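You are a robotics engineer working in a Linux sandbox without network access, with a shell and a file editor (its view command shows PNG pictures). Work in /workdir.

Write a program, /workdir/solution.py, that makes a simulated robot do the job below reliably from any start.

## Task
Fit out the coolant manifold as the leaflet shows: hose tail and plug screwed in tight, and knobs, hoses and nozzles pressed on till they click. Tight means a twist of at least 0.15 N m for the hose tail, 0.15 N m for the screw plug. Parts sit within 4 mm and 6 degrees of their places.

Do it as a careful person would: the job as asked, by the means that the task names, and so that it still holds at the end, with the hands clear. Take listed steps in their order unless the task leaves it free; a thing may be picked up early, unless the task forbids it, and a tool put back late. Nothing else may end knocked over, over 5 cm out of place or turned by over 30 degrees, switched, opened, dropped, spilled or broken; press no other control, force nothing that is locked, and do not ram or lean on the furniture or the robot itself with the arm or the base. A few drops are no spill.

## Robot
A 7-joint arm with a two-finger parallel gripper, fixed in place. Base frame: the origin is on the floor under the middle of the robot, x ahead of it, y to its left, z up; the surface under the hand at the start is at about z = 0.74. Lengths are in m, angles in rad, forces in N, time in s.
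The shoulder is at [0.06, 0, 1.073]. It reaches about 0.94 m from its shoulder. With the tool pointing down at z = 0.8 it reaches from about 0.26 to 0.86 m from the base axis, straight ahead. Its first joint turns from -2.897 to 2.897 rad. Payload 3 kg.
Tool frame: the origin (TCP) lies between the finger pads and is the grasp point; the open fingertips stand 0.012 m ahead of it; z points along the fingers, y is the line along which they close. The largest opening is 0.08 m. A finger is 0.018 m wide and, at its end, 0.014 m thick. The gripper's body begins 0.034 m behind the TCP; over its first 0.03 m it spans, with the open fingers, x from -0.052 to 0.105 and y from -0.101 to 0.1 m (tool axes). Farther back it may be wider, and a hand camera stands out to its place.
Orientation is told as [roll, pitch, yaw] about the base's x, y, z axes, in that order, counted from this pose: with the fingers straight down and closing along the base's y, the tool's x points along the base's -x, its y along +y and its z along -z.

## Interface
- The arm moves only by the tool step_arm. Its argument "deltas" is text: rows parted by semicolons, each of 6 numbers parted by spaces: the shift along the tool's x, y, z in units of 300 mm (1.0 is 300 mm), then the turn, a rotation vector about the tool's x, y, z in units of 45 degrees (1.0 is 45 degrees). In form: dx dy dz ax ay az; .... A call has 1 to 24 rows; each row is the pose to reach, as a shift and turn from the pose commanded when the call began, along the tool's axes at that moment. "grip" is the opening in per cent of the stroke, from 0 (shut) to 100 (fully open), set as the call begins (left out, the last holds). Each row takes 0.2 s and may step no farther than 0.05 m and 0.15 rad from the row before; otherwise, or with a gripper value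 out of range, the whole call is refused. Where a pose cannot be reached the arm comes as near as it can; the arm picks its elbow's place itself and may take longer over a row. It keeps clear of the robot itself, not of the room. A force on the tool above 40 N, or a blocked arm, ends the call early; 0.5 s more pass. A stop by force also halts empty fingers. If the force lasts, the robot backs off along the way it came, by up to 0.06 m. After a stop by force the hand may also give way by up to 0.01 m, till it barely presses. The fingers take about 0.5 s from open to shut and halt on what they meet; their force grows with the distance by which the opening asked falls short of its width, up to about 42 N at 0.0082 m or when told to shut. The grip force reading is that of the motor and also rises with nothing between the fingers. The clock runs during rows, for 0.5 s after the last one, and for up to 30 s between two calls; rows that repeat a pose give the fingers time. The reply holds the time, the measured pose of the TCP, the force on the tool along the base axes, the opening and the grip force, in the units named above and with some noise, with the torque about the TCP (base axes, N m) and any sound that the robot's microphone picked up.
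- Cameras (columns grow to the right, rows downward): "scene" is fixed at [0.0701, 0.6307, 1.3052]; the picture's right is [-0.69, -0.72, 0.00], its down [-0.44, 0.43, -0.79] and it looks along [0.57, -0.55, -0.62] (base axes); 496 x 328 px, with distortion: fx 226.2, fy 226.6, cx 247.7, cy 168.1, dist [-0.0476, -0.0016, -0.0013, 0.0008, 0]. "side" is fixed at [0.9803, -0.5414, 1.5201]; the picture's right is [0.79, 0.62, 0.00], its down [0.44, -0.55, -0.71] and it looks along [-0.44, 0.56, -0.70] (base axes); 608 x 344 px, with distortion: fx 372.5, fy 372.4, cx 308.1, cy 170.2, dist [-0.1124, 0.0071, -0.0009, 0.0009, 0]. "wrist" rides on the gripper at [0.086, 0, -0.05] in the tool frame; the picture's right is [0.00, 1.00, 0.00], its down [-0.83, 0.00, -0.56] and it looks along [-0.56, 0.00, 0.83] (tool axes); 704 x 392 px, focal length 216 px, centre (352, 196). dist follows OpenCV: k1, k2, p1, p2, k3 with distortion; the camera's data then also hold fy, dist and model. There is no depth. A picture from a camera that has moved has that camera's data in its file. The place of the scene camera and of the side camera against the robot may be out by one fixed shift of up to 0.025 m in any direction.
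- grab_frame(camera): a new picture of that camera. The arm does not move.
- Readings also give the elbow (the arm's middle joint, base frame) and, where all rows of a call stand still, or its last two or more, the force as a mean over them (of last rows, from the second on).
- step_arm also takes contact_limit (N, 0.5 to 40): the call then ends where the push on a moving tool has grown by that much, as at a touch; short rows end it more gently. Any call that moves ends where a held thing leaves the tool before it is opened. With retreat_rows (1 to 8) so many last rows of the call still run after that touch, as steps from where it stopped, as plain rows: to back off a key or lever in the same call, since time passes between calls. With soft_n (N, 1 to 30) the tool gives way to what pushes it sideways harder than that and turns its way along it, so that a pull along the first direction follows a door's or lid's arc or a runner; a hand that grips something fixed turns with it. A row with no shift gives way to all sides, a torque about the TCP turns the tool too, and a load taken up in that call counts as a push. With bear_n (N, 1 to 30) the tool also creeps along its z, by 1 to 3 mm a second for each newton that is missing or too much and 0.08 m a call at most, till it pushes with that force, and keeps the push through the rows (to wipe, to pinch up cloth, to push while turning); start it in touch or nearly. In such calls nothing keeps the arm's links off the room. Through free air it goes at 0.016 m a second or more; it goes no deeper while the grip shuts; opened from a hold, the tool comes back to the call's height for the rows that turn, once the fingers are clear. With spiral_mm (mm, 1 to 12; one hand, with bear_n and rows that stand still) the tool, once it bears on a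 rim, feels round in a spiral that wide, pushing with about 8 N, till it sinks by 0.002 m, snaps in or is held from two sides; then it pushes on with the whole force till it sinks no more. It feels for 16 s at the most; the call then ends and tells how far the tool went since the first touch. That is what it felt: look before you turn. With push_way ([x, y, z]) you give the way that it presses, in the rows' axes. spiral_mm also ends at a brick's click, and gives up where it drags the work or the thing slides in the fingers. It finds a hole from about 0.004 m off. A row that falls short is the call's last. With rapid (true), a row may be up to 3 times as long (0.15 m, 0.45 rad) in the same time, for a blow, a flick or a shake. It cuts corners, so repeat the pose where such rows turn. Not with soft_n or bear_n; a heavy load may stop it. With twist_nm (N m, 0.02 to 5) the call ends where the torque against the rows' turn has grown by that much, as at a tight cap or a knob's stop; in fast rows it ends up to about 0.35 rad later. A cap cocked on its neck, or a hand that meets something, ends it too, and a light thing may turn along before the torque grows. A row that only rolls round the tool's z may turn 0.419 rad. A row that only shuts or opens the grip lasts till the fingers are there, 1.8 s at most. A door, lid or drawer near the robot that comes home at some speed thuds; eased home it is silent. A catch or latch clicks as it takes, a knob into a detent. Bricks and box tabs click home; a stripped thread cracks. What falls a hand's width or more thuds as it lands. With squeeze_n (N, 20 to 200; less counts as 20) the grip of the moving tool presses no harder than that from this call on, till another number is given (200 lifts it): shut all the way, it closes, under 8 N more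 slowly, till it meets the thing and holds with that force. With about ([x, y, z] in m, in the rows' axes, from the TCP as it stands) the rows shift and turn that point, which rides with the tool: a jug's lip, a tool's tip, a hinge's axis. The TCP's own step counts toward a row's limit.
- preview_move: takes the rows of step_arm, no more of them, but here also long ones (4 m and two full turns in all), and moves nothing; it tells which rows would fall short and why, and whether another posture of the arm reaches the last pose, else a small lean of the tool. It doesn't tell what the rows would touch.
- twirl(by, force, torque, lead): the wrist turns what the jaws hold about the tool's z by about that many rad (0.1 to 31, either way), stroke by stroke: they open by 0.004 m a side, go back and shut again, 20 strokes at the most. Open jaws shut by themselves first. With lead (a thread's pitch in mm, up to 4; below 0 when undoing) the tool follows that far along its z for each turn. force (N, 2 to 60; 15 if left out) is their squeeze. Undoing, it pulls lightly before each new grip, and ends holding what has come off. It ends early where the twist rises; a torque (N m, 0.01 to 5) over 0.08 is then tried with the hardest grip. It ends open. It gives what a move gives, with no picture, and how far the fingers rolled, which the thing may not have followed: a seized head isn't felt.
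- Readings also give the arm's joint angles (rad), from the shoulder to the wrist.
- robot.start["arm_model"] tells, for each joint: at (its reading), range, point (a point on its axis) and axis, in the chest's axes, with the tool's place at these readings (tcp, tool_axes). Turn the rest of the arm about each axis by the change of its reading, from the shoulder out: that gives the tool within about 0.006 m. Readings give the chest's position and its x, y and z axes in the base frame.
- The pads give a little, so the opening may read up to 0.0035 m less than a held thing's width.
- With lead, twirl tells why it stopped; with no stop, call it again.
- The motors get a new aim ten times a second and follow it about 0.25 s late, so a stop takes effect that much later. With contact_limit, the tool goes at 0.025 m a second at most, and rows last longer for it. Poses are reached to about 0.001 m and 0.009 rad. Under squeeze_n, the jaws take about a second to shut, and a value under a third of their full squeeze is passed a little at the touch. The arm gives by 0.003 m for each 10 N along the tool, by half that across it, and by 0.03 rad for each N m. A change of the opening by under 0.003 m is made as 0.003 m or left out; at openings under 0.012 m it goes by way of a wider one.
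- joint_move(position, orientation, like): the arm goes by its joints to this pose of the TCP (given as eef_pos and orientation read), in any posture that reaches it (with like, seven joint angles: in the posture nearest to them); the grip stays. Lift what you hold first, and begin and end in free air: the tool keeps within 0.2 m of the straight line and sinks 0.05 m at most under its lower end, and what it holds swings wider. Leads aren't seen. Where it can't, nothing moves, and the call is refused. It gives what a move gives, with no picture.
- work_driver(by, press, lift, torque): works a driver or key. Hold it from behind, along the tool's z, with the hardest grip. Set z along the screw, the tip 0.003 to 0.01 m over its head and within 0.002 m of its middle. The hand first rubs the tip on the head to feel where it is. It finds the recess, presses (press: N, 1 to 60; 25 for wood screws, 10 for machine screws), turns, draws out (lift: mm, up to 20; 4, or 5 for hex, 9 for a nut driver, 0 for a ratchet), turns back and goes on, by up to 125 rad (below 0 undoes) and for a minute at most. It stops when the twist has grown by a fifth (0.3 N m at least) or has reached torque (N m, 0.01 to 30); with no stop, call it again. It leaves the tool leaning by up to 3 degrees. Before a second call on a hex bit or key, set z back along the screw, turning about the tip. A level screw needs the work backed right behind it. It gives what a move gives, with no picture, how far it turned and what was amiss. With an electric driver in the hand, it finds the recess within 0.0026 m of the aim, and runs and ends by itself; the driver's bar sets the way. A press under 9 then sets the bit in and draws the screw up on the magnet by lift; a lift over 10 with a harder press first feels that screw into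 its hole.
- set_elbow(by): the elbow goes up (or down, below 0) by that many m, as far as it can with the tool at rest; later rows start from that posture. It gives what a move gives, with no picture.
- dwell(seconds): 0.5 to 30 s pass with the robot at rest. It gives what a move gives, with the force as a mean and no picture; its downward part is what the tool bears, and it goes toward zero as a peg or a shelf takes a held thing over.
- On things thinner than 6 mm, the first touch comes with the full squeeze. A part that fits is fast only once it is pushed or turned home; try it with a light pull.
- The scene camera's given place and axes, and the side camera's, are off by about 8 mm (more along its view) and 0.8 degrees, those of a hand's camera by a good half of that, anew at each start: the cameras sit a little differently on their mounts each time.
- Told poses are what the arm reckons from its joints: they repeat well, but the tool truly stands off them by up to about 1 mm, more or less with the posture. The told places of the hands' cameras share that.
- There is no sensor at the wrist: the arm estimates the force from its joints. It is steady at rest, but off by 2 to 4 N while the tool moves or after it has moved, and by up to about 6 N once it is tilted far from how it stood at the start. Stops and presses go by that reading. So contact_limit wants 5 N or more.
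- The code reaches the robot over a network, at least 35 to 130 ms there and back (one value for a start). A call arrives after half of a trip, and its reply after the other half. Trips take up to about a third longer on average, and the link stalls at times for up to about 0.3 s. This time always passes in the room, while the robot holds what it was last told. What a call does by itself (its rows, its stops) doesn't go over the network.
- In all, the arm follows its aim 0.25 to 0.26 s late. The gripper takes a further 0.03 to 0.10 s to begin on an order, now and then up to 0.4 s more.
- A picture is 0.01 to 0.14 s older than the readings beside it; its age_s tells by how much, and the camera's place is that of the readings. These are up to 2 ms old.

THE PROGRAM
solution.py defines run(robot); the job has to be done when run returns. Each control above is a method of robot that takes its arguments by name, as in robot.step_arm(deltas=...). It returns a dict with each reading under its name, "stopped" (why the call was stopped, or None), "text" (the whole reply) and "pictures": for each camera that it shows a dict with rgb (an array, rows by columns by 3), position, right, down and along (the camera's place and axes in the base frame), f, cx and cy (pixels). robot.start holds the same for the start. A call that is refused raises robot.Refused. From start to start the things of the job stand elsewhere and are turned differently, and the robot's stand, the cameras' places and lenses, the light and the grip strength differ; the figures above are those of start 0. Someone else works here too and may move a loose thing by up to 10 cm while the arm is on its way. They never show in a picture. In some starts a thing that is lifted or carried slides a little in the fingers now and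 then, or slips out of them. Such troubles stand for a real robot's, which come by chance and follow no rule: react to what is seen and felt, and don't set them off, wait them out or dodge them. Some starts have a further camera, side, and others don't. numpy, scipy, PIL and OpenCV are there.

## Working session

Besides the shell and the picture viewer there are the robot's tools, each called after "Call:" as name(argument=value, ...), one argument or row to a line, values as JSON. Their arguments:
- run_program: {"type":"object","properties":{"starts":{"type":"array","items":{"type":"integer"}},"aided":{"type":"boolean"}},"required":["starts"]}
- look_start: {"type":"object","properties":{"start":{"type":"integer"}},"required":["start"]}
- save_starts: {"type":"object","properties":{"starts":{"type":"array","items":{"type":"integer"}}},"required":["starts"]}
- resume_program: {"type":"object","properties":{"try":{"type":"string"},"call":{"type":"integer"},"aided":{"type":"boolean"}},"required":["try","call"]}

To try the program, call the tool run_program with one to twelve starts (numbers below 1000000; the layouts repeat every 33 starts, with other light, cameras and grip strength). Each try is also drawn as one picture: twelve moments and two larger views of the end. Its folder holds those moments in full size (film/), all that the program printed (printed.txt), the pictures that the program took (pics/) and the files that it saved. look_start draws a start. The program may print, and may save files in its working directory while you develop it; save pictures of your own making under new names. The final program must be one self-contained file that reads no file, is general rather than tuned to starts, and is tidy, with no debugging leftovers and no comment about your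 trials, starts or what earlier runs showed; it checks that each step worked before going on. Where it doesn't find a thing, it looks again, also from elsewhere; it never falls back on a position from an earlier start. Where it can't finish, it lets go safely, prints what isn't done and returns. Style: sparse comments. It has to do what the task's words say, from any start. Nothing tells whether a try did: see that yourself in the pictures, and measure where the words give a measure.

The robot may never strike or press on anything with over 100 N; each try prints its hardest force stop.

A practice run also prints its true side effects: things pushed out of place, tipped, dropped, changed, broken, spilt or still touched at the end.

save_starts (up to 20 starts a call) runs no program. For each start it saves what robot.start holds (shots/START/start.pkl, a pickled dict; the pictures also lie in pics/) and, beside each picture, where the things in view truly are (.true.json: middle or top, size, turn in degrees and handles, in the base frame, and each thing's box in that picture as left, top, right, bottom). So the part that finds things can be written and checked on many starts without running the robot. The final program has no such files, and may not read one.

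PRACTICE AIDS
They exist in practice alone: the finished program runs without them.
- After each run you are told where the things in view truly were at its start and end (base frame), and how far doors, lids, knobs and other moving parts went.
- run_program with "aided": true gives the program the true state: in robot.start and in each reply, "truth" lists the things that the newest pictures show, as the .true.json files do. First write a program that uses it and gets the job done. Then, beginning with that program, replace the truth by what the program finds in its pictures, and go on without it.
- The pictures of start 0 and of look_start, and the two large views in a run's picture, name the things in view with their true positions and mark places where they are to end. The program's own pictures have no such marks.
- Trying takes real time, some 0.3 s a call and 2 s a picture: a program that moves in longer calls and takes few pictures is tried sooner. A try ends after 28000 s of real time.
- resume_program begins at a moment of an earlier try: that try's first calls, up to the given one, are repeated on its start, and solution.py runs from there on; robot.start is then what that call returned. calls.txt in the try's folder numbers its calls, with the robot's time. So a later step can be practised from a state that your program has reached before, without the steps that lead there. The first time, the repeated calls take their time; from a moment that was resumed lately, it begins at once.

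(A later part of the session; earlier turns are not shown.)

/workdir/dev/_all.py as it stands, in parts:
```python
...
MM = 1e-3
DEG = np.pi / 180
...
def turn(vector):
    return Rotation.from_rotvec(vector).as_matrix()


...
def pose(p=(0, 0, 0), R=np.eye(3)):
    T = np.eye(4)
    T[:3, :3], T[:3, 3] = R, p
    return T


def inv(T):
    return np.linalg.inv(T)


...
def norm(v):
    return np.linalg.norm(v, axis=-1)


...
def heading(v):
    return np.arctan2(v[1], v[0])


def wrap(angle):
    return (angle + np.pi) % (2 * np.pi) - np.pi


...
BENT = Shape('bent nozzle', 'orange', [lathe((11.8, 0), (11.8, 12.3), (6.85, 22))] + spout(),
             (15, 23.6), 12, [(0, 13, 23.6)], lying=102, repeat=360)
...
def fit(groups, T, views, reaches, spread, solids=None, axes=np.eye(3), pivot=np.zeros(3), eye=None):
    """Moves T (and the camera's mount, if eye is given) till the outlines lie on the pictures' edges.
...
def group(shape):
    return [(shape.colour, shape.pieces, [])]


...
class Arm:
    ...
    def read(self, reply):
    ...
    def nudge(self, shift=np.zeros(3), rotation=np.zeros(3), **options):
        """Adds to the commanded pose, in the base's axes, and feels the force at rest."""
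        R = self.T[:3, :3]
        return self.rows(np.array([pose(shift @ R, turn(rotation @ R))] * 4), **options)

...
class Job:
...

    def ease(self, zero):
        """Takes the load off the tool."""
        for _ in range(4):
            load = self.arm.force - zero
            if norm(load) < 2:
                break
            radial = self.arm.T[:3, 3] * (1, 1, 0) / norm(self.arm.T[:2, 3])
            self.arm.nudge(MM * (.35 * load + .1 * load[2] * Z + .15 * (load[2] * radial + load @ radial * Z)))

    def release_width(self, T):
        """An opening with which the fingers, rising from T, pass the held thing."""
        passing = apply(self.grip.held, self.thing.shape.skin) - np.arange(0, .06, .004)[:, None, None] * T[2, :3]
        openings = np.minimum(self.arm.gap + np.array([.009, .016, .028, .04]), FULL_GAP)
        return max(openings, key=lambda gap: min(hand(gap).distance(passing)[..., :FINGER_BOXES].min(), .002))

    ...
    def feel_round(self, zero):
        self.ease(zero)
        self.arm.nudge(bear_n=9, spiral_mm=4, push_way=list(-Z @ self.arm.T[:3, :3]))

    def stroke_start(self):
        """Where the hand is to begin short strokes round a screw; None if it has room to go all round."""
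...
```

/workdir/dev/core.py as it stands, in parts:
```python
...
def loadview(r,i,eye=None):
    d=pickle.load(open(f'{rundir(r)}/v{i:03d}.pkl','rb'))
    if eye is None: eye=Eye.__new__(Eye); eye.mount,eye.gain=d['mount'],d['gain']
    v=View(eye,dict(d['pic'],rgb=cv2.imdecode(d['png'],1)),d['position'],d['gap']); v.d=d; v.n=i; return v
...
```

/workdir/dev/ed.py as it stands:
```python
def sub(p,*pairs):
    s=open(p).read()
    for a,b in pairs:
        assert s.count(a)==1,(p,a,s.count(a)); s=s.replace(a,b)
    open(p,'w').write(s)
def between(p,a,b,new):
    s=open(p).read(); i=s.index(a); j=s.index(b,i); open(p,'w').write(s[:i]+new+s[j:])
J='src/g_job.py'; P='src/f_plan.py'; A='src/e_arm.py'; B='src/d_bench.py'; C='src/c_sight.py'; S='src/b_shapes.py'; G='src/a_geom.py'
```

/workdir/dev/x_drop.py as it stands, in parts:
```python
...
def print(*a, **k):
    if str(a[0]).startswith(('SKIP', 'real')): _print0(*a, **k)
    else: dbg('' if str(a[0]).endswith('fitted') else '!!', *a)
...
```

```bash
cd /workdir; cat dev/ihtest.py; echo ------; cat dev/ih.py; echo -----; cat dev/core.py; echo ----; cat dev/build.py; cat dev/x_drop.py; cat dev/res.py
```

```text
import sys,re; sys.path.insert(0,'/workdir/dev')
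from core import *
import collections
TN={'knob':'tap knob','plug':'screw plug'}; res=collections.defaultdict(list)
for r in sorted(glob.glob('/workdir/runs/'+sys.argv[1])):
    g=None; n=0
    for l in open(r+'/log.txt'):
        if '] pick' in l: g=None
        m=re.search(r'inhand v(\d+)',l)
        if not m: continue
        j,v=loadjob(r,int(m[1])); sh=SH[v.d['name']]; n+=1
        if n>44: break
        if g is None: g=Grip(None,v.d['held'],sh.width,0,0); g.gap=v.gap if abs(v.gap-sh.width)<.005 else sh.width; last=None
        j.grip=g; j.thing=Thing(sh,None); j.look=lambda:v; t=time.time(); j.look_in_hand(); t=time.time()-t
        T=v.tool@g.held; c=apply(T,sh.middle)[0]; L=[x for x in v.d['truth'] if x['name']==TN.get(sh.name,sh.name)]
        if not L: continue
        x=min(L,key=lambda x:norm(c-x['centre'])); e=(c-x['centre'])/MM; dt=tilt_of(T)/DEG-x['tilt']
        a=agreement(group(sh),T,[v])[0]; res[sh.name].append((norm(e),abs(dt),a[0]/(a[1]+20),t))
        if norm(e)>2.6 or abs(dt)>2.6: print(r[-8:],m[1],sh.name,e.round(1),'tilt %.1f vs %d'%(tilt_of(T)/DEG,x['tilt']),a,'gap %.1f'%(v.gap/MM))
for k,v in res.items(): v=np.array(v); print(k,len(v),'median',np.median(v,0).round(2),'p10 score',np.percentile(v[:,2],10).round(2))
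------
import sys; sys.path.insert(0,'/workdir/dev')
from core import *
ims=[]
for a in sys.argv[1:]:
    r,i=a.split(':'); v=loadview(r,int(i)); sh=SH[v.d['name']]
    ims.append(draw(v,group(sh),v.tool@v.d['held'],sc=4,pad=22,label=a))
sheet(ims,'/workdir/pics/ih.png')
-----
import glob, pickle, json, sys, time
_ns={}
exec(compile(''.join(open(f).read() for f in sorted(glob.glob('/workdir/src/[a-y]_*.py'))),'/workdir/dev/_all.py','exec'),globals())
open('/workdir/dev/_all.py','w').write(''.join(open(f).read() for f in sorted(glob.glob('/workdir/src/[a-y]_*.py'))))
np.set_printoptions(suppress=True,precision=4,linewidth=200)
def true_frame(s):
    T={}
    for f in glob.glob(f'/workdir/shots/{s}/pics/*.true.json'):
        for t in json.load(open(f))['things']: T[t['name']]=t
    f=T['flat nozzle']; R=turn(Z*np.radians(f['yaw']+90)); c=np.array(f['centre'])+R@[.0265,-.3,0]; c[2]=.772
    return pose(c,R)
def sheet(ims,out,W=1800):
    rows=[];cur=[];w=0
    for im in ims:
        if w+im.shape[1]>W and cur: rows.append(cur);cur=[];w=0
        cur.append(im); w+=im.shape[1]+4
    rows.append(cur); W=max(sum(i.shape[1]+4 for i in r) for r in rows)
    M=np.zeros((sum(max(i.shape[0] for i in r)+4 for r in rows),W,3),np.uint8); y=0
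    for r in rows:
        x=0
        for i in r: M[y:y+i.shape[0],x:x+i.shape[1]]=i; x+=i.shape[1]+4
        y+=max(i.shape[0] for i in r)+4
    cv2.imwrite(out,M)
def draw(v,groups,T,sc=3,pad=14,solids=None,gamma=.75,label=''):
    P,g,off,clear=v.measure(groups,T,2,solids)
    if len(P)==0: return np.zeros((10,10,3),np.uint8)
    pts=v.project(P); lo=np.maximum(pts.min(0).astype(int)-pad,0); hi=pts.max(0).astype(int)+pad
    im=(255*np.clip(v.image/255,0,1)**gamma)[lo[1]:hi[1],lo[0]:hi[0],::-1].astype(np.uint8)
    im=cv2.resize(im,None,fx=sc,fy=sc,interpolation=cv2.INTER_CUBIC)
    for p,o,c in zip(pts,off,clear):
        q=((p-lo+.5)*sc-.5).round().astype(int)
        im[max(q[1]-1,0):q[1]+1,max(q[0]-1,0):q[0]+1]=(0,255,0) if c and abs(o)<1.1 else (255,0,255)
    im=im[::-1,::-1].copy(); cv2.putText(im,label,(2,12),0,.4,(0,255,255)); return im
SH={s.name:s for s in (TAIL,PLUG,KNOB,SHORT,MEDIUM,LONG,ROUND,FLAT,BENT)}
class FakeRobot:
    def __init__(s,n): s.start=pickle.load(open(f'/workdir/shots/{n%33 if n%33<20 else 0}/start.pkl','rb'))
def rundir(r): return r if r.startswith('/') else f'/workdir/runs/{r}'
def loadview(r,i,eye=None):
    d=pickle.load(open(f'{rundir(r)}/v{i:03d}.pkl','rb'))
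    if eye is None: eye=Eye.__new__(Eye); eye.mount,eye.gain=d['mount'],d['gain']
    v=View(eye,dict(d['pic'],rgb=cv2.imdecode(d['png'],1)),d['position'],d['gap']); v.d=d; v.n=i; return v
def loadjob(r,i):
    v=loadview(r,i); j=Job(FakeRobot(int(r.split('start')[1].split('_')[0]))); j.eye=v.eye; d=v.d
    j.bench=Bench(d['frame']); j.bench.leaflet=d['leaflet']
    for n,T,s in d['things']:
        t=Thing(SH[n],T); t.seated=s; j.bench.things.append(t)
    j.arm.T,j.arm.q,j.arm.gap=v.tool,d['q'],d['gap']
    return j,v
def lastview(r): return len(glob.glob(rundir(r)+'/v*.pkl'))-1
def truth_of(s):
    out={}
    for f in glob.glob(f'/workdir/shots/{s}/pics/*.true.json'):
        for t in json.load(open(f))['things']: out[(t['name'],tuple(np.round(t['centre'],2)))]=t
    return list(out.values())
def truth_bench(s,rng):
    b=Bench(true_frame(s)); L=truth_of(s); F=b.frame; TN={'tap knob':'knob','screw plug':'plug'}
    lf=[t for t in L if t['name']=='leaflet']
    if lf:
        t=lf[0]; R=turn(Z*np.radians(t['yaw']+90)); c=np.array(t['centre'])+R@[-.05,0,0]; c[2]=.74; b.leaflet=pose(c,R)
    for t in L:
        sh=SH.get(TN.get(t['name'],t['name']))
        if not sh: continue
        c=np.array(t['centre']); R=F[:3,:3]
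        if t['tilt']>170: R=turn(X*np.pi)
        elif t['tilt']>30: R=turn(Z*rng.uniform(0,6.3))@turn(Y*sh.lying)@turn(Z*30*DEG)
        b.things.append(Thing(sh,pose(c-R@sh.middle,R)))
    return b
----
import glob,sys
s=''.join(open(f).read() for f in sorted(glob.glob('/workdir/src/[a-y]_*.py')))
for f in sys.argv[1:]: s+=open('/workdir/dev/'+f).read()
open('/workdir/solution.py','w').write(s); compile(s,'solution.py','exec'); print(len(s.splitlines()),'lines')
# forced drops
import os
GREM = dict(done=set(), rng=None)
_follow = Arm.follow
def go(self, goal):
    if not self.grip: self.arm.raise_elbow()
    obstacles = self.bench.obstacles(self.thing if self.grip else None)
    legs = self.route(goal, obstacles, .014) or self.route(goal, obstacles, .005)
    if legs and self.grip and self.grip.seat is not None and id(self.thing.shape) + sum(t.seated for t in self.bench.things) not in GREM['done'] and self.thing.shape.name in DROPS:
        GREM['done'].add(id(self.thing.shape) + sum(t.seated for t in self.bench.things))
        poses = np.concatenate(legs); k = GREM['rng'].integers(0, max(len(poses) - 2, 1))
        if k > 1: self.arm.follow(poses[:k - 1])
        rest = poses[max(k - 1, 0):k + 2]
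        self.arm.rows(inv(self.arm.T) @ rest, grip=min(100, (self.arm.gap + .004) / .0008))
        dbg('DROP', self.thing.shape.name, 'row', k, 'of', len(poses), (apply(inv(self.bench.frame), self.arm.T[:3, 3])[0] / MM).round())
        self.arm.move(shifted(self.arm.T, .04 * Z)); self.arm.grip(0)
        raise Trouble('forced drop')
    for poses in legs or (): self.arm.follow(poses)
    return bool(legs)
Job.go = go
DROPS = [s.shape.name for s in STEPS]
_attempt = Job.attempt
def attempt(self):
    n = len(self.todo); GREM['idle'] = GREM.get('idle', 0) + 1 if GREM.get('n') == n else 0; GREM['n'] = n
    if GREM['idle'] > 16:
        name = self.todo[0].shape.name; cand = [s for s in self.todo if s.picture == self.todo[0].picture]
        print('SKIP', [s.shape.name for s in cand])
        self.todo = [s for s in self.todo if s not in cand and s.under not in [c.shape for c in cand]]
        if not self.todo: return
        for t in self.bench.things:
            if t.shape not in [s.shape for s in self.todo]: t.seated = True
    return _attempt(self)
Job.attempt = attempt
def where(s, r, t):
    for name in {st.shape.name for st in s.todo if st.picture == s.todo[0].picture}:
        for x in LOG['truth'].get(TN.get(name, name), [])[:3]:
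            if x['tilt'] > 3 or x['centre'][2] < .77: dbg('  truth', name, (apply(inv(s.bench.frame), np.array(x['centre']))[0] / MM).round(), 'tilt', x['tilt'])
wrap_method(Job, 'survey', lambda s, r, t, *a: where(s, r, t))
_print0 = print
def print(*a, **k):
    if str(a[0]).startswith(('SKIP', 'real')): _print0(*a, **k)
    else: dbg('' if str(a[0]).endswith('fitted') else '!!', *a)
_run = run
def run(robot):
    GREM['rng'] = np.random.default_rng(int(robot.start['pictures']['wrist']['rgb'].astype(int).sum()))
    _run(robot)
# usage: res.py RUN VIEW [SHOW] [extra file]  -> builds solution.py; prints call number to resume from
import sys,pickle,subprocess
run,view=sys.argv[1],int(sys.argv[2]); show=int(sys.argv[3]) if len(sys.argv)>3 else 3
call=pickle.load(open(f'/workdir/runs/{run}/v{view:03d}.pkl','rb'))['call']
open('/workdir/dev/x_cfg.py','w').write(f'RUN,VIEW,CALL,SHOW={run!r},{view},{call},{show}\n')
subprocess.run(['python3','/workdir/dev/build.py','hook.py','x_cfg.py','x_resume.py']+sys.argv[4:]); print('call',call)
```

```bash
cd /workdir; cat src/a_geom.py src/c_sight.py
```

```text
"""Fits out the coolant manifold: hose tail, plug, three knobs, three hoses, three nozzles.

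Poses are 4x4 matrices in the base frame, in metres; drawings of things are in millimetres.
The manifold's frame lies on its top, with x toward the balls and y toward the IN hole.
"""
from collections import namedtuple
from functools import lru_cache
from itertools import combinations, islice, product

import cv2
import numpy as np
from scipy.spatial import ConvexHull, cKDTree
from scipy.spatial.transform import Rotation

MM = 1e-3
DEG = np.pi / 180
X, Y, Z = np.eye(3)
DOWN = np.diag([-1., 1., -1.])
AROUND = np.array(list(product((0, -1, 1), repeat=3)))


class Trouble(Exception):
    """A step did not work."""


# ---------------------------------------------------------------- geometry

def turn(vector):
    return Rotation.from_rotvec(vector).as_matrix()


def turn_of(R):
    return Rotation.from_matrix(R).as_rotvec()


def pose(p=(0, 0, 0), R=np.eye(3)):
    T = np.eye(4)
    T[:3, :3], T[:3, 3] = R, p
    return T


def inv(T):
    return np.linalg.inv(T)


def apply(T, points):
    return points @ np.swapaxes(T[..., :3, :3], -1, -2) + T[..., None, :3, 3]


def shifted(T, by):
    T = T.copy()
    T[..., :3, 3] += by
    return T


def first(entry):
    return entry[0]


def norm(v):
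    return np.linalg.norm(v, axis=-1)


def tilt_of(T):
    return np.arccos(np.clip(T[2, 2], -1, 1))


def heading(v):
    return np.arctan2(v[1], v[0])


def wrap(angle):
    return (angle + np.pi) % (2 * np.pi) - np.pi


def swing(a, b):
    """The shortest turn from unit vector a to b, as a rotation vector."""
    axis = np.cross(a, b)
    return axis / (norm(axis) + 1e-12) * np.arctan2(norm(axis), a @ b)


def facing(yaw, pitch=0.):
    """Hand orientation; a positive pitch lifts the camera."""
    return turn(Z * yaw) @ turn(Y * pitch) @ DOWN


class Boxes:
    """Oriented boxes, each given as (frame, low corner, high corner)."""

    def __init__(self, items):
        signs = np.array(list(product((-1, 1), repeat=3)))
        self.half = np.array([np.subtract(high, low) for _, low, high in items]) * MM / 2
        frames = np.array([T @ pose(np.add(low, high) * MM / 2) for T, low, high in items])
        self.basis = np.hstack(frames[:, :3, :3])
        self.offset = np.einsum('bi,bij->bj', frames[:, :3, 3], frames[:, :3, :3]).ravel()
        self.corners = apply(frames, signs * self.half[:, None])

    def local(self, points):
        return (points @ self.basis - self.offset).reshape(*points.shape[:-1], len(self.half), 3)

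    def distance(self, points):
        x, y, z = np.moveaxis(np.abs(self.local(points)) - self.half, -1, 0)
        outside = np.sqrt(np.maximum(x, 0) ** 2 + np.maximum(y, 0) ** 2 + np.maximum(z, 0) ** 2)
        return outside + np.minimum(np.maximum(np.maximum(x, y), z), 0)

    def hide(self, eye, points):
        start = self.local(eye)
        ray = self.local(points) - start + 1e-12
        a, b = (-self.half - start) / ray, (self.half - start) / ray
        near, far = np.minimum(a, b).max(-1), np.maximum(a, b).min(-1)
        return ((near < far) & (far > 0) & (near < 1 - 4 * MM / norm(points - eye)[:, None])).any(-1)

    def edges(self, step):
        pairs = [(i, i | bit) for i in range(8) for bit in (1, 2, 4) if not i & bit]
        return np.concatenate([np.linspace(c[i], c[j], 2 + int(norm(c[i] - c[j]) / step))
                               for c in self.corners for i, j in pairs])


CAMERA = pose((.086, 0, -.05), turn(-34.2 * DEG * Y) @ turn(90 * DEG * Z))
FINGER_BOXES = 6
FULL_GAP = .08


@lru_cache(None)
def hand_boxes(gap_mm, in_view=False):
    """The hand in the tool frame, fingers first; in_view keeps only what its camera can see."""
    here, g = pose(), gap_mm / 2
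    items = []
    for side in (here, pose(R=turn(Z * np.pi))):
        items += [(side, (-9, g, -8), (9, g + 14.5, 12.5)), (side, (-10, g, -20), (10, g + 21, -8)),
                  (side, (-11, g, -36), (11, g + 27, -20))]
    items += [(here, (-22, -92, -100), (22, 92, -34)), (here, (-22, -101, -100), (22, 101, -42))]
    if not in_view:
        items += [(here, (-32, -60, -110), (32, 60, -60)), (here, (-53, -18, -110), (0, 18, -43)),
                  (here, (0, -7, -130), (100, 7, -68)), (CAMERA, (-13, -10, -28), (13, 17, -3)),
                  (here, (-58, -58, -180), (58, 58, -100)), (here, (-80, -80, -290), (80, 80, -170))]
    return Boxes(items)


def hand(gap, in_view=False):
    return hand_boxes(int(round(gap / MM)), in_view)


def fingertips(T, gap):
    """Height of the fingers' lowest corner."""
    return apply(T, hand(gap).corners[:FINGER_BOXES].reshape(-1, 3))[:, 2].min()


# ---------------------------------------------------------------- pictures

TABLE_GREEN = np.array([80, 103, 85], np.float32)


def ramp(x, low, high):
    return np.clip((x - low) / (high - low), 0, 1).astype(np.float32)


def colour_map(image, name):
    r, g, b = cv2.split(cv2.GaussianBlur(image, (0, 0), .6))
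    redness, warmth = (r - g) / (r + 12), (r - b) / (r + 12)
    if name == 'red':
        return ramp(redness, .25, .5) * ramp((g - b) / (r + 12), .2, .13)
    if name == 'orange':
        return ramp(redness, .18, .38) * ramp((g - b) / (r + 12), .09, .15)
    if name == 'brass':
        return ramp(warmth, .24, .44) * ramp(redness, .42, .3)
    if name == 'blue':
        return ramp((b - g) / (b + 12), .18, .38)
    if name == 'paper':
        return ramp(np.minimum(r, b), 110, 140) * ramp((g - r) / (g + 3), .16, .1)
    greenness = (g - r) / (g + 20)
    return np.maximum(ramp(g, 42, 24), ramp(greenness, .13, .07) * ramp(g, 125, 70) * ramp(warmth, .2, .1))


class Eye:
    """The wrist camera: its place on the hand and its colour balance."""

    def __init__(self, start):
        self.mount = CAMERA.copy()
        pixels = start['pictures']['wrist']['rgb'][:240].reshape(-1, 3).astype(np.float32)
        green = pixels[(pixels[:, 1] > 1.1 * pixels[:, 0]) & (pixels[:, 1] > .98 * pixels[:, 2]) & (pixels[:, 1] > 55)]
        self.gain = TABLE_GREEN / np.median(green, 0) if len(green) > 2000 else np.ones(3, np.float32)


class View:
    """A picture of the wrist camera."""

    def __init__(self, eye, picture, position, gap):
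        self.eye, self.gap = eye, gap
        axes = Rotation.from_matrix(np.c_[picture['right'], picture['down'], picture['along']]).as_matrix()
        self.tool = pose(position, axes @ CAMERA[:3, :3].T)
        self.image = picture['rgb'].astype(np.float32) * eye.gain
        self.size = np.array(self.image.shape[1::-1])
        self.f, self.centre = picture['f'], np.array([picture['cx'], picture['cy']]) - .5
        self.maps = {}

    @property
    def camera(self):
        return self.tool @ self.eye.mount

    def colour(self, name):
        if name not in self.maps:
            self.maps[name] = colour_map(self.image, name)
        return self.maps[name]

    def project(self, points):
        camera = self.camera
        q = (points - camera[:3, 3]) @ camera[:3, :3]
        return q[..., :2] / np.maximum(q[..., 2:], 1e-3) * self.f + self.centre

    def on_level(self, pixels, z):
        camera = self.camera
        rays = np.c_[(pixels - self.centre) / self.f, np.ones(len(pixels))] @ camera[:3, :3].T
        return camera[:3, 3] + rays * (z - camera[2, 3]) / np.minimum(rays[:, 2:], -1e-3)

    def sees(self, points, solids=None):
        pixels = self.project(points)
        seen = ((pixels > 4) & (pixels < self.size - 5)).all(1)
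        seen[seen] = ~hand(self.gap, True).hide(self.eye.mount[:3, 3], apply(inv(self.tool), points[seen]))
        if solids is not None:
            seen[seen] = ~solids.hide(self.camera[:3, 3], points[seen])
        return seen

    def sample(self, name, points):
        x, y = np.moveaxis(np.clip(self.project(points) + .5, 0, self.size - 1).astype(int), -1, 0)
        return self.colour(name)[y, x]

    def blobs(self, name, z):
        _, _, stats, centres = cv2.connectedComponentsWithStats((self.colour(name) > .5).astype(np.uint8))
        return self.on_level(centres[1:][stats[1:, 4] >= 8], z)

    def outline(self, pieces, count):
        """Points on the silhouette of the first count pieces, with their normals in the picture."""
        hulls = []
        for corners in pieces:
            pixels = self.project(corners)
            order = cv2.convexHull(pixels.astype(np.float32), returnPoints=False)[:, 0]
            a, side = pixels[order], np.roll(pixels[order], -1, 0) - pixels[order]
            length = norm(side) + 1e-9
            normal = np.c_[side[:, 1], -side[:, 0]] / length[:, None]
            if np.abs(a).max() < 3000 and length.sum() > 4:
                hulls.append((corners[order], a, length, normal, (a * normal).sum(1), len(hulls) < count))
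        points, normals = [np.zeros((0, 3))], [np.zeros((0, 2))]
        for corners, a, length, normal, _, wanted in hulls:
            if not wanted:
                break
            ends = np.cumsum(length)
            along = np.arange(.75, ends[-1], 1.5)
            i = np.searchsorted(ends, along)
            point = corners[i] + (np.roll(corners, -1, 0) - corners)[i] * (1 - (ends[i] - along) / length[i])[:, None]
            pixel, keep = self.project(point), np.ones(len(i), bool)
            for _, b, _, planes, levels, _ in hulls:
                if b is not a and (b.min(0) < a.max(0) + 3).all() and (a.min(0) < b.max(0) + 3).all():
                    keep &= (pixel @ planes.T - levels).max(1) > -.01
                    keep &= ((pixel + 1.5 * normal[i]) @ planes.T - levels).max(1) > .7
            points.append(point[keep])
            normals.append(normal[i][keep])
        return np.concatenate(points), np.concatenate(normals)

    def edges(self, pixels, normals, reach, colour):
        """How far along each normal the colour ends, and how clearly."""
        steps = np.arange(-reach - 3, reach + 3.01, .5)
        lines = pixels[:, None] + steps[:, None] * normals[:, None]
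        across = .6 * np.c_[-normals[:, 1], normals[:, 0]][:, None]

        def profile(image):
            return sum(cv2.remap(image, (lines + k * across).astype(np.float32), None, cv2.INTER_LINEAR,
                                 borderMode=cv2.BORDER_REPLICATE) for k in (-1, 0, 1)) / 3

        rgb = profile(self.image)
        strength = norm(rgb[:, 4:] - rgb[:, :-4])[:, 4:-4]
        if colour:
            inside = profile(self.colour(colour)) - (rgb[..., 1] / 100 if colour == 'black' else 0)
            strength = 10 * np.sqrt(strength) * np.maximum(inside[:, 2:-10] - inside[:, 10:-2], 0)
        rows, best = np.arange(len(pixels)), strength.argmax(1)
        change = rgb[rows, best + 9] - rgb[rows, best + 3]
        change /= norm(change)[:, None] + 1e-6
        slope = np.maximum(((rgb[:, 2:] - rgb[:, :-2]) * change[:, None]).sum(2), 0) ** 2
        offset = steps[best + 6]
        for _ in range(4):
            weight = slope * np.exp(-.5 * ((steps[1:-1] - offset[:, None]) / 1.3) ** 2) + 1e-12
            offset = (weight * steps[1:-1]).sum(1) / weight.sum(1)
        return offset, strength[rows, best] > 15

    def measure(self, groups, T, reach, solids):
        """Outline points, their pixels per metre of motion, and where the picture's edges lie."""
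        found = []
        for colour, pieces, covers in groups:
            points, normals = self.outline([apply(T, corners) for corners in pieces + covers], len(pieces))
            seen = self.sees(points, solids)
            if seen.any():
                points, normals = points[seen], normals[seen]
                found.append((points, normals) + self.edges(self.project(points), normals, reach, colour))
        if not found:
            return np.zeros((0, 3)), np.zeros((0, 3)), np.zeros(0), np.zeros(0, bool)
        points, normals, offset, clear = map(np.concatenate, zip(*found))
        camera = self.camera
        q = (points - camera[:3, 3]) @ camera[:3, :3]
        gain = np.c_[normals, -(normals * q[:, :2]).sum(1) / q[:, 2]] * self.f / q[:, 2:]
        return points, gain @ camera[:3, :3].T, offset, clear

    def stencil(self, pieces):
        """The silhouette of convex pieces, and the part of the picture that it is in."""
        pixels = [self.project(corners) for corners in pieces]
        low = np.clip(np.concatenate(pixels).min(0), 0, self.size - 1).astype(int)
        high = np.clip(np.concatenate(pixels).max(0), 0, self.size - 1).astype(int) + 1
        mask = np.zeros((high - low)[::-1], np.uint8)
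        for corners in pixels:
            if np.abs(corners).max() < 3000:
                cv2.fillConvexPoly(mask, cv2.convexHull(np.round(corners - low).astype(np.int32)), 1)
        return mask, np.s_[low[1]:high[1], low[0]:high[0]]

    def cover(self, shape, T):
        """Area of the shape's silhouette that has its colour, less the area that has not."""
        mask, window = self.stencil([apply(T, corners) for corners in shape.pieces])
        inside = self.colour(shape.colour)[window][mask > 0]
        return (2 * inside - 1).sum() * (norm(T[:3, 3] - self.camera[:3, 3]) / self.f) ** 2

    def mark_stray(self, colour, pieces):
        """Makes the map 'stray': the colour, but undecided where known pieces are."""
        known = np.zeros(self.image.shape[:2], np.uint8)
        mask, window = self.stencil(pieces)
        known[window] = mask
        self.maps['stray'] = np.where(cv2.dilate(known, np.ones((5, 5))), .5, self.colour(colour))


def fit(groups, T, views, reaches, spread, solids=None, axes=np.eye(3), pivot=np.zeros(3), eye=None):
    """Moves T (and the camera's mount, if eye is given) till the outlines lie on the pictures' edges.

    spread: how far T may be expected to shift along and turn about each of the axes.
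    """
    stiffness = np.diag(4 / np.square(list(spread) + ([.01] * 3 + [.01] * 3 if eye else [])))
    moved = np.zeros(len(stiffness))
    for reach in reaches:
        centre = apply(T, pivot)[0]
        rows, offsets = [], []
        for view in views:
            points, gain, offset, clear = view.measure(groups, T, reach, solids)
            row = [gain @ axes, np.cross(points - centre, gain) @ axes]
            if eye:
                camera = view.camera
                row += [-gain @ camera[:3, :3], -np.cross(points - camera[:3, 3], gain) @ camera[:3, :3]]
            rows.append(np.hstack(row)[clear])
            offsets.append(offset[clear])
        J, offset = np.concatenate(rows), np.concatenate(offsets)
        step = np.zeros(len(moved))
        for scale in max(.4, reach / 4) * np.array([3, 2, 1.4, 1, 1, 1]):
            weighted = J.T / (1 + ((J @ step - offset) / scale) ** 2) ** 2
            step = np.linalg.solve(weighted @ J + stiffness, weighted @ offset - stiffness @ moved)
        moved += step
        R = turn(axes @ step[3:6])
        T = pose(centre + axes @ step[:3] - R @ centre, R) @ T
        if eye:
            eye.mount = eye.mount @ pose(step[6:9], turn(step[9:]))
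    return T


def agreement(groups, T, views, solids=None):
    """Per view: the number of outline points that lie on an edge, and the number in sight."""
    measured = [view.measure(groups, T, 2, solids) for view in views]
    return np.array([((clear & (np.abs(offset) < 1.1)).sum(), len(clear)) for _, _, offset, clear in measured])


def share(counts):
    hits, total = np.reshape(counts, (-1, 2)).sum(0)
    return hits / max(total, 25)


def group(shape):
    return [(shape.colour, shape.pieces, [])]


FITTING_GROUPS = [('orange', BALLS, STEMS), ('brass', STEMS, BALLS)]
MANIFOLD_GROUPS = FITTING_GROUPS + [(None, HOLES, BALLS + STEMS), (None, TOP, BALLS + STEMS)]


def spot_manifold(view, table):
    """A row of three orange balls beside a row of three brass stems."""
    level = table - TABLE * MM
    balls, stems = view.blobs('orange', level + .009), view.blobs('brass', level + .008)
    best, least = None, .012
    if len(balls) < 3 or len(stems) < 2:
        return None
    for a, b in combinations(balls, 2):
        if abs(norm(a - b) - 2 * ROWS[0] * MM) < .016:
            for y in ((a - b) / norm(a - b), (b - a) / norm(a - b)):
                x = np.cross(y, Z)
                T = pose((a + b) / 2 - ROW_OFF * MM * x - .009 * Z, np.c_[x, y, Z])
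                wanted = apply(T, MM * np.array([(-ROW_OFF, row, 8) for row in ROWS]))
                error = np.sort(norm(wanted[:, None] - stems).min(1))[1] + norm(balls - (a + b) / 2).min()
                if error < least and x @ T[:3, 3] > 0:
                    best, least = T, error
    return best


def spot_leaflet(views, manifold):
    """The middle of the leaflet's foot, with x pointing behind it, and how well it shows."""
    slope = LEAN[:3, 2]
    rim = apply(LEAN, np.r_[np.outer(np.linspace(-.2, .2, 21), Y),
                            [(0, side * .21, up) for side in (-1, 1) for up in np.linspace(.01, .13, 7)]])
    outward = np.r_[[-X] * 21, [-Y] * 7, [Y] * 7]
    inward = np.r_[[slope] * 21, [Y] * 7, [-Y] * 7]
    centre, span, step = np.array([(.21, 0, 0), (.16, .26, 32 * DEG), (.01, .02, 4 * DEG)])
    for margin in (.012, .006, .003):
        grid = np.stack(np.meshgrid(*[np.arange(-a, a + b / 2, b) for a, b in zip(span, step)]), -1).reshape(-1, 3)
        grid += centre
        frames = np.tile(pose(), (len(grid), 1, 1))
        frames[:, :3, :3], frames[:, :3, 3] = turn(np.outer(grid[:, 2], Z)), np.c_[grid[:, :2], grid[:, 0] * 0 + TABLE * MM]
        inside, outside = (apply(manifold @ frames, rim + margin * way) for way in (inward, outward))
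        score = sum(np.clip(view.sample('paper', inside) - view.sample('paper', outside), -.3, 1).mean(1)
                    for view in views) / len(views)
        centre, span, step = grid[score.argmax()], step * 1.5, step / 3
    blocks = Boxes([(manifold, *box) for box in BLOCKS])
    spread = [.004, .004, 1e-5, 1e-5, 1e-5, .02]
    return fit([('paper', SHEET, [])], manifold @ frames[score.argmax()], views, (6, 4, 3, 2), spread, blocks), score.max()
```

```bash
cd /workdir; cat src/d_bench.py
```

```text
# ---------------------------------------------------------------- the bench

class Thing:
    def __init__(self, shape, T):
        self.shape, self.T = shape, T
        self.seated, self.tries, self.failed = False, 0, []

    @property
    def skin(self):
        return apply(self.T, self.shape.skin)

    @property
    def middle(self):
        return apply(self.T, self.shape.middle)[0]


def resting(shape, direction):
    """Orientations in which the shape can stand or lie, in families."""
    yaws = np.arange(0, shape.repeat - .01, 20 * DEG) if shape.repeat else [0]
    families = [[turn(Z * yaw) for yaw in yaws]]
    if shape.height < .02:
        families.append([turn(X * np.pi)])
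    rolls = np.arange(0, shape.repeat - .01, 45 * DEG if shape.keyed else 30 * DEG) if shape.repeat else [0]
    for side, tilt in product((direction, direction + np.pi), [shape.lying] + [PLUG_TIPPED] * (shape is PLUG)):
        families.append([turn(Z * (side + yaw)) @ turn(Y * tilt) @ turn(Z * roll)
                         for yaw in np.arange(-4, 4) * np.pi / 8 for roll in rolls])
    return families


def tumbled(shape, spots, views, count=6):
    """Poses of any orientation, about some spots, in which the shape is best covered with stray colour."""
    core = (shape.skin[::len(shape.skin) // 40] - shape.middle) * .9
    rolls = np.arange(0, shape.repeat - .01, 40 * DEG) if shape.keyed else [0]
    ups = np.linspace(1, -1, 160)
    turns = [turn(Z * 2.4 * k) @ turn(Y * np.arccos(up)) @ turn(Z * roll) for k, up in enumerate(ups) for roll in rolls]
    tweaks = np.array([pose(shift, turn(lean)) for shift in 3 * MM * AROUND
                       for lean in np.r_[[np.zeros(3)], np.eye(3), -np.eye(3)] * 5 * DEG])

    def best_of(poses):
        cover = sum(view.sample('stray', apply(poses, core)).mean(1) for view in views)
        return cover.max(), poses[cover.argmax()]

    chosen = []
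    for _, T in sorted((best_of(shifted(np.array([pose(R=R)] * len(spots)), spots)) for R in turns), key=first, reverse=True):
        if len(chosen) < count and all(T[:3, 2] @ other[:3, 2] < .92 or shape.keyed and abs(T[:3, 0] @ other[:3, 0]) < .6
                                       for other in chosen):
            for _ in range(5):
                T = best_of(T @ tweaks)[1]
            chosen.append(T)
    return [T @ pose(-shape.middle) for T in chosen]


def lookalikes(thing):
    """Other poses in which a thing has nearly the same outline."""
    shape = thing.shape
    flipped = thing.T @ pose(Z * (shape.height + shape.entry * (shape is PLUG)), turn(X * np.pi))
    if shape.colour == 'blue':
        return [T @ pose(shift * Z) for T in (thing.T, flipped) for shift in (0, -.02, .02)][1:]
    return [flipped] if shape in (PLUG, KNOB) else []


def toppled(shape, R):
    """The orientation in which a shape comes to rest when it is let go."""
    tilt = np.arccos(np.clip(R[2, 2], -1, 1))
    rest = min((0, shape.lying, np.pi), key=lambda rest: abs(rest - tilt))
    axis = np.cross(Z, R[:, 2])
    return turn(axis / (norm(axis) + 1e-12) * (rest - tilt)) @ R


def turned_like(thing, seat):
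    """The seat, turned about its axis as near to the thing's own turn as the leaflet allows."""
    angle, shape = heading((inv(seat) @ thing.T)[:3, 0]), thing.shape
    return seat @ pose(R=turn(Z * (np.round(angle / shape.repeat) * shape.repeat if shape.keyed else angle)))


class Bench:
    """What is known of the manifold, its trays, the leaflet and the parts."""

    def __init__(self, frame):
        self.frame, self.things = frame, []
        self.leaflet = frame @ pose((.06, 0, TABLE * MM))

    @property
    def table(self):
        return self.frame[2, 3] + TABLE * MM

    def at(self, x, y, height=0.):
        return apply(self.frame, np.array([x, y, TABLE * MM + height]))[0]

    def solids(self):
        return Boxes([(self.frame, *box) for box in BLOCKS + TABS]
                     + [(self.leaflet @ T, low, high) for T, low, high in LEAFLET])

    def support(self, points):
        """Height of the surface under points."""
        local = apply(inv(self.frame), points)[:, :2] / MM
        level = np.full(len(local), float(TABLE))
        for low, high in BLOCKS:
            level[((local > low[:2]) & (local < high[:2])).all(1)] = high[2]
        return self.frame[2, 3] + level * MM

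    def laid(self, shape, R, spot):
        """The pose of a shape, turned by R, that rests with its middle over spot."""
        foot = spot - R @ shape.middle
        foot[2] = self.support(spot[None])[0] - (shape.hull @ R[2]).min()
        return pose(foot, R)

    def obstacles(self, *without):
        return Obstacles(self, [thing for thing in self.things if thing not in without])

    def shows_gone(self, thing, view):
        """Whether a near view shows the thing's place empty; None if it does not show the place."""
        core = thing.middle + .6 * (thing.skin - thing.middle)
        if norm(thing.middle - view.camera[:3, 3]) > .35 or view.sees(core, self.solids()).mean() < .8:
            return None
        return np.max([view.sample(name, core) for name in {other.shape.colour for other in self.things}], 0).mean() < .4

    def refine(self, shape, T, views, reaches=(4, 3, 2, 2), level=True):
        """The pose that fits the views best, and how many outline points agree with it."""
        solids, spin = self.solids(), .3 if shape.repeat else 1e-5
        T = fit(group(shape), T, views, reaches, [.005] * 3 + [.15, .15, spin], solids, T[:3, :3], shape.middle)
        lean = swing(T[:3, 2], Z * np.sign(T[2, 2]))
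        if level and norm(lean) < min(8 * DEG, .002 / shape.height):
            middle = apply(T, shape.middle)[0]
            T = pose(middle, turn(lean)) @ pose(-middle) @ T
            T = fit(group(shape), T, views, (2, 2), [.004] * 3 + [1e-5, 1e-5, spin], solids, pivot=shape.middle)
        return T, agreement(group(shape), T, views, solids)

    def guesses(self, shapes, spots, direction, views):
        """Ways in which the shapes may stand or lie at some spots."""
        return [(shape, max((self.laid(shape, R, spot) for spot, R in product(spots, family)),
                            key=lambda T: sum(view.cover(shape, T) for view in views[:3])))
                for shape in shapes for family in resting(shape, direction)]

    def judge(self, shape, T, views):
        """A score for a guess, and the thing as it fits the views."""
        T, counts = self.refine(shape, T, views, (8, 6, 4, 3, 2, 2))
        scale = [norm(T[:3, 3] - view.camera[:3, 3]) for view in views]
        score = np.dot(1.4 * counts[:, 0] - .4 * counts[:, 1], scale)
        lowest = apply(T, shape.hull)[:, 2].min()
        teetering = .9 < abs(T[2, 2]) < .9999
        score *= (share(counts) > .5) * (lowest > self.table - .0035) * (1 - .2 * teetering)
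        # Plug and knob have much the same outline either way up.
        if shape is PLUG and abs(T[2, 2]) > .9:
            in_hole = T[2, 2] > 0 and norm(T[:2, 3] - self.at(0, -HOLE_OFF * MM)[:2]) < .004
            score *= 1 if in_hole or abs(lowest - self.support(T[None, :3, 3])[0]) < .003 else .5
        if shape is KNOB and not self.bore_fits(T, views):
            score *= .5
        return score, Thing(shape, T)

    def identify(self, guesses, views):
        """The score of the guess that explains the views best, and its thing or None."""
        best = max((self.judge(shape, T, views) for shape, T in guesses), key=first)
        best = max([best] + [self.judge(best[1].shape, T, views) for T in lookalikes(best[1])], key=first)
        return best if best[0] > 0 else (0, None)

    @staticmethod
    def bore_fits(T, views):
        """Whether a knob's dark bore shows at its foot and not at its top, as far as they are in sight."""
        def red(view, radius, end):
            x, y = np.clip(view.project(apply(T, lathe((radius, 0), sides=8) + end * Z)) + .5, 0, view.size - 1).astype(int).T
            return np.median(view.image[y, x, 0])

        votes = 0
        for view in views:
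            sight = apply(inv(T), view.camera[:3, 3])[0]
            end = KNOB.height * (sight[2] > 0)
            weight = max(abs(sight[2]) / norm(sight) - .3, 0)
            votes += weight if (red(view, 2, end) < .8 * red(view, 9, end)) == (end == 0) else -weight
        return votes >= 0

    def best_views(self, spot, views, count=4):
        solids = self.solids()
        near = [view for view in views if view.sees(spot + lathe((9, 0), (9, 8), sides=4), solids).mean() > .7]
        return sorted(near, key=lambda view: norm(view.camera[:3, 3] - spot))[:count]

    def weights(self, points, views):
        """How much each view tells about each point."""
        solids = self.solids()
        distances = [norm(points - view.camera[:3, 3]) for view in views]
        return np.array([view.sees(points, solids) * (d < .6) / d ** 2 for view, d in zip(views, distances)])

    def find(self, shapes, views):
        """Looks for the shapes all over the bench; a shape may be named more than once."""
        before, missing = self.things, list(shapes)
        self.things = [thing for thing in before if thing.seated]
        for _, thing in sorted(self.find_resting(shapes, views), key=first, reverse=True):
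            if thing.shape in missing and all(norm(thing.middle - other.middle) > .012 for other in self.things):
                missing.remove(thing.shape)
                self.things.append(thing)
        for shape in list(missing):
            thing = self.find_raised([other for other in missing if other.colour == shape.colour], views)
            if thing:
                missing.remove(thing.shape)
                self.things.append(thing)
        for thing, old in product(self.things, before):
            if thing.shape is old.shape and norm(thing.middle - old.middle) < .015:
                thing.tries, thing.failed = old.tries, old.failed
        return not missing

    def find_resting(self, shapes, views):
        """Things, each with its score, that stand or lie on the table, the trays or the manifold."""
        cell = 4 * MM
        x, y = np.meshgrid(np.arange(-.36, .34, cell), np.arange(-.64, .64, cell))
        grid = apply(self.frame, np.c_[x.ravel(), y.ravel(), np.zeros(x.size)])
        grid[:, 2] = self.support(grid) + 8 * MM
        behind = apply(inv(self.leaflet), grid)
        taken = np.concatenate([apply(self.frame, FITTINGS)] + [thing.skin for thing in self.things])
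        weights = self.weights(grid, views)
        free = ((behind[:, 0] < 0) | (np.abs(behind[:, 1]) > .215)) & ((weights > 0).sum(0) > 1)
        free &= cKDTree(taken[:, :2]).query(grid[:, :2], distance_upper_bound=4 * MM)[0] > 1
        for colour in sorted({shape.colour for shape in shapes}):
            kinds = [shape for shape in dict.fromkeys(shapes) if shape.colour == colour]
            votes = (weights * [view.sample(colour, grid) for view in views]).sum(0) / (weights.sum(0) + 1e-9)
            votes = ((votes > .55) & free).reshape(x.shape).astype(np.uint8)
            for _ in range(14):
                density = cv2.GaussianBlur(votes.astype(np.float32), (0, 0), 1.8) * votes
                if density.max() < .4:
                    break
                labels = cv2.connectedComponents(votes)[1].ravel()
                peak, patch = grid[density.argmax()], labels == labels[density.argmax()]
                near = self.best_views(peak, views)
                if patch.sum() < 600 and len(near) > 1:
                    centre = grid[patch].mean(0)
                    direction = heading(np.linalg.svd(grid[patch, :2] - centre[:2], full_matrices=False)[2][0])
                    spots = [centre, peak] if norm(centre - peak) > cell else [centre]
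                    score, thing = self.identify(self.guesses(kinds, spots, direction, near), near)
                    if thing:
                        yield score, thing
                        patch = cKDTree(thing.skin[:, :2]).query(grid[:, :2], distance_upper_bound=.009)[0] < 1
                        patch |= norm(grid - peak) < .008
                votes[patch.reshape(x.shape)] = 0

    def mark_stray(self, colour, views, without=None):
        known = [apply(self.frame, piece) for piece in BALLS + STEMS]
        known += [apply(thing.T, piece) for thing in self.things if thing is not without for piece in thing.shape.pieces]
        for view in views:
            view.mark_stray(colour, known)

    def find_again(self, thing, views):
        """The thing as near views show it about its last place, or None."""
        shape = thing.shape
        guesses = [(shape, thing.T)] + self.guesses([shape], [thing.middle], heading(thing.T[:3, 2]), views)
        found = self.identify(guesses, views)[1]
        if found and tilt_of(found.T) < .05:
            return found
        self.mark_stray(shape.colour, views, thing)
        guesses += [(shape, T) for T in tumbled(shape, (found or thing).middle + 4 * MM * AROUND, views)]
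        return self.identify(guesses, views)[1]

    def find_raised(self, shapes, views):
        """One of some shapes of a colour that leans or lies on other things, or None."""
        self.mark_stray(shapes[0].colour, views)
        points = apply(self.frame, np.mgrid[-.35:.25:.005, -.5:.5:.005, -.024:.19:.005].reshape(3, -1).T)
        points = points[sum(view.sample('stray', points) > .6 for view in views) > 1]
        points = points[self.solids().distance(points).min(1) > .004]
        shown = np.array([view.sample('stray', points) for view in views])
        weights = self.weights(points, views) * (shown != .5)
        points = points[((weights * (shown - .7)).sum(0) > 0) & ((weights > 0).sum(0) > 1)]
        for _ in range(5):
            density = cKDTree(points).query_ball_point(points, .012, return_length=True)
            if density.max(initial=0) < 10:
                break
            peak = points[density.argmax()]
            near, patch = self.best_views(peak, views, 5), norm(points - peak) < max(shape.height for shape in shapes) / 2
            spots = points[patch][np.argsort(-density[patch])[:400]]
            guesses = [(shape, T) for shape in dict.fromkeys(shapes) for T in tumbled(shape, spots[::1 + len(spots) // 80], near)]
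            thing = self.identify(guesses, near)[1] if len(near) > 1 else None
            if thing and all(norm(thing.middle - other.middle) > .012 for other in self.things):
                return thing
            points = points[norm(points - peak) > .025]
        return None


class Obstacles:
    """The bench as it stands, for checking poses of the hand."""

    def __init__(self, bench, things):
        self.table, self.solids = bench.table, bench.solids()
        self.wall = inv(bench.frame)
        self.parts = np.concatenate([apply(bench.frame, np.r_[FITTINGS, PEGS])] + [thing.skin for thing in things])
        self.points = np.r_[self.parts, self.solids.edges(.008)]
        self.tree = cKDTree(self.parts)

    def height_over(self, points):
        """Distance of points from the table, the solids and the back wall."""
        return np.min([self.solids.distance(points).min(-1), points[..., 2] - self.table,
                       BACK_WALL - (points @ self.wall[0, :3] + self.wall[0, 3])], axis=0)

    def room(self, poses, gap):
        """For each pose: room under the fingertips, beside the fingers and around the hand's body."""
        boxes = hand(gap)
        corners = self.height_over(apply(poses, boxes.corners.reshape(-1, 3)))
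        room = np.c_[corners[:, :8 * FINGER_BOXES].min(1), np.full(len(poses), .05), corners[:, 8 * FINGER_BOXES:].min(1)]
        for k, T in enumerate(poses):
            local = (self.points - T[:3, 3]) @ T[:3, :3]
            local = local[(np.abs(local - (.02, 0, -.14)) < (.125, .13, .18)).all(1)]
            if len(local):
                distance = boxes.distance(local)
                room[k, 1:] = np.minimum(room[k, 1:], (distance[:, :FINGER_BOXES].min(), distance[:, FINGER_BOXES:].min()))
        return room

    def clearance(self, poses, gap, load=None):
        least = self.room(poses, gap).min()
        if load is not None:
            points = apply(poses, load)
            least = min(least, self.height_over(points).min(), self.tree.query(points, distance_upper_bound=.03)[0].min())
        return least

    def blocks_sight(self, eye, target):
        line = np.linspace(target + (eye - target) * .03 / norm(eye - target), eye, 30)
        return self.solids.hide(eye, target[None])[0] or self.tree.query(line)[0].min() < .01
```

```bash
cd /workdir; cp -r src /tmp/src_v3; cat > /tmp/e1.py <<'EOF'
exec(open('dev/ed.py').read())
between(J,'    def ease(self, zero):','    def release_width','''    def ease(self, zero):
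        """Takes the load off the tool."""
        arm = self.arm
        if arm.stopped:
            arm.nudge()
        for _ in range(7):
            load = arm.force - zero
            if norm(load) < 2:
                break
            load *= min(1, 14 / norm(load))
            radial = arm.T[:3, 3] * (1, 1, 0) / norm(arm.T[:2, 3])
            arm.nudge(MM * (.35 * load + .1 * load[2] * Z + .15 * (load[2] * radial + load @ radial * Z)))

''')
sub(J,('''        self.arm.nudge(bear_n=9, spiral_mm=4, push_way=list(-Z @ self.arm.T[:3, :3]))
''','''        self.arm.nudge(bear_n=9, spiral_mm=4, push_way=list(-Z @ self.arm.T[:3, :3]))
        self.arm.nudge()
'''))
EOF
python3 /tmp/e1.py
cat > dev/bs.py <<'EOF'
import sys,re; sys.path.insert(0,'/workdir/dev')
from core import *
for r in sorted(glob.glob('/workdir/runs/'+sys.argv[1])):
    if not glob.glob(r+'/log.txt'): continue
    for l in open(r+'/log.txt'):
        m=re.search(r'inhand v(\d+)',l)
        if not m: continue
        d=pickle.load(open(f'{r}/v{int(m[1]):03d}.pkl','rb'))
        if d['name']!='bent nozzle' or abs((d['held'])[2,2])<.6: continue
        v=loadview(r,int(m[1])); held=d['held']
        L=[x for x in d['truth'] or [] if x['name']=='bent nozzle']
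        if not L or L[0]['tilt']>6: continue
        true=(L[0]['yaw']+90)
        out=[]
        T0=v.tool@held
        for s in (.03,.08):
          for d0 in (0,5,-5):
            T=fit(group(BENT),T0@pose(R=turn(Z*d0*DEG)),[v],(8,6,4,3,2,2),[.0015,.0004,.002,.012,.04,s],None,v.tool[:3,:3],inv(held)[:3,3])
            out.append(wrap(heading(T[:3,0])-true*DEG)/DEG)
        print(r[-12:],m[1],'spout dir %4.0f'%(heading(-held[:3,1])/DEG),'now %.1f'%(wrap(heading(T0[:3,0])-true*DEG)/DEG),np.round(out,1))
EOF
OMP_NUM_THREADS=1 python3 dev/bs.py '0[12]*'
```

```text
s/014_start0 115 spout dir  -30 now -0.2 [ 0.1  2.1 -4.1  0.2  0.7 -0.4]
s/014_start0 116 spout dir  -30 now -0.2 [-0.1  2.1 -3.8 -0.1  0.4 -0.5]
s/014_start5 118 spout dir  -30 now 0.5 [ 0.3  3.  -3.8  0.3  0.7 -0.1]
s/014_start5 119 spout dir  -30 now -0.0 [ 0.1  2.6 -3.3  0.1  0.4 -0.3]
/015_start13 114 spout dir -150 now 0.1 [ 0.1  5.2 -4.7 -0.1  5.3 -4. ]
/015_start13 115 spout dir -150 now -0.2 [-0.5  4.8 -5.1 -1.6  4.8 -4.3]
/015_start15 103 spout dir  -30 now -0.4 [-0.7  1.7 -3.9 -0.8 -0.4 -1.2]
/015_start15 104 spout dir  -30 now 0.1 [-0.2  1.8 -3.5 -0.3  0.  -0.7]
s/015_start4 98 spout dir   -0 now -0.8 [-0.4  1.9 -3.5 -0.   0.2 -0.2]
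s/015_start4 99 spout dir   -0 now -1.0 [-0.9  1.9 -3.7 -0.   0.5 -1.1]
s/015_start9 110 spout dir -150 now 0.7 [ 0.7  5.7 -4.2  0.8  5.6 -3.6]
s/015_start9 111 spout dir -150 now 0.7 [ 0.4  5.8 -4.3 -1.1  3.6 -4.3]
/016_start35 103 spout dir   -0 now 0.0 [-0.4  3.5 -3.2 -0.6 -0.1 -0.9]
/016_start35 104 spout dir    0 now -0.0 [-0.1  3.5 -2.7 -0.2  0.2 -0.5]
/016_start36 106 spout dir  -30 now 0.1 [ 0.8  2.4 -2.   1.   1.3  0.7]
/016_start36 107 spout dir  -30 now 0.1 [ 0.4  2.6 -2.7  0.6  1.1  0.1]
/016_start39 107 spout dir   -0 now -0.2 [ 0.3  3.1 -5.   0.6  0.6  0.7]
/016_start39 108 spout dir   -0 now -0.3 [-0.1  3.4 -4.8  0.1  0.1 -0.1]
/016_start40 104 spout dir  -30 now -0.3 [ 0.7  2.4 -1.3  1.   1.4  0.7]
/016_start40 105 spout dir  -30 now -0.7 [ 0.1  1.7 -2.   0.4  0.6  0.1]
017_start143 109 spout dir  -30 now -0.3 [ 0.6  2.9 -3.   1.   1.4  0.6]
017_start143 110 spout dir  -30 now -0.6 [-0.1  2.3 -2.   0.1  0.5 -0.2]
017_start177 129 spout dir  -30 now -0.1 [-0.4  2.  -3.5 -0.5 -0.1 -0.9]
017_start177 130 spout dir  -30 now -0.1 [-0.3  1.9 -2.8 -0.4  0.1 -0.7]
017_start214 138 spout dir  -30 now -0.5 [-0.1  2.  -4.8  0.1  0.5 -0.3]
017_start214 139 spout dir  -30 now -0.8 [-0.3  1.6 -4.6 -0.2  0.1 -0.6]
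017_start248 103 spout dir  -30 now -0.7 [-0.2  1.3 -3.5 -0.1  0.2 -0.4]
017_start248 104 spout dir  -30 now -0.9 [-0.6  0.9 -3.2 -0.5 -0.3 -0.8]
017_start282 110 spout dir  -30 now -0.3 [-0.7  1.7 -3.8 -0.9 -0.5 -1.3]
017_start282 111 spout dir  -30 now -0.4 [-0.9  1.4 -3.1 -1.  -0.7 -1.4]
017_start316 103 spout dir  -30 now -0.1 [-0.2  2.1 -3.6 -0.3  0.2 -0.7]
/019_start37 414 spout dir   -0 now -0.4 [-0.4  2.1 -2.7 -0.4  0.1 -0.9]
/019_start37 432 spout dir   30 now 0.4 [ 0.1  2.7 -2.4 -0.2  0.3 -0.5]
/019_start37 433 spout dir   30 now 0.7 [ 0.3  2.8 -2.   0.1  0.5 -0.3]
/020_start14 476 spout dir -150 now 0.0 [ 0.1  5.  -4.9  0.4  4.3 -2.8]
/020_start14 499 spout dir  -30 now 0.1 [ 0.7  2.2 -1.3  0.8  1.1  0.5]
/020_start14 500 spout dir  -30 now 0.1 [ 0.2  2.  -1.6  0.3  0.5 -0. ]
/020_start33 375 spout dir -150 now 1.1 [ 1.   5.9 -3.8  0.4  5.1 -3. ]
/020_start33 393 spout dir  180 now -2.2 [-1.2  2.4 -7.   0.4  2.  -1.1]
/020_start33 394 spout dir  180 now -13.0 [-12.9  -7.9 -18.  -12.6  -6.7 -17.5]
021_start109 133 spout dir  -30 now -0.7 [ 0.3  2.7 -5.2  1.1  1.6  0.4]
021_start109 134 spout dir  -30 now -4.1 [-2.9  0.5 -8.7 -0.3  0.2 -1.1]
/021_start14 179 spout dir -150 now 0.0 [ 0.2  5.  -4.8  0.5  3.9 -2.6]
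/021_start14 180 spout dir -150 now 0.1 [-0.1  5.  -4.9 -1.3  4.3 -5. ]
021_start316 101 spout dir  -30 now -0.4 [-0.1  2.3 -4.4  0.   0.3 -0.4]
021_start316 102 spout dir  -30 now -0.2 [-0.1  2.  -4.2  0.   0.4 -0.4]
/021_start74 166 spout dir  -30 now -0.6 [-0.8  1.3 -3.8 -0.9 -0.5 -1.4]
/021_start74 167 spout dir  -30 now -4.0 [-2.2 -0.4 -8.5 -1.4 -0.9 -1.9]
```

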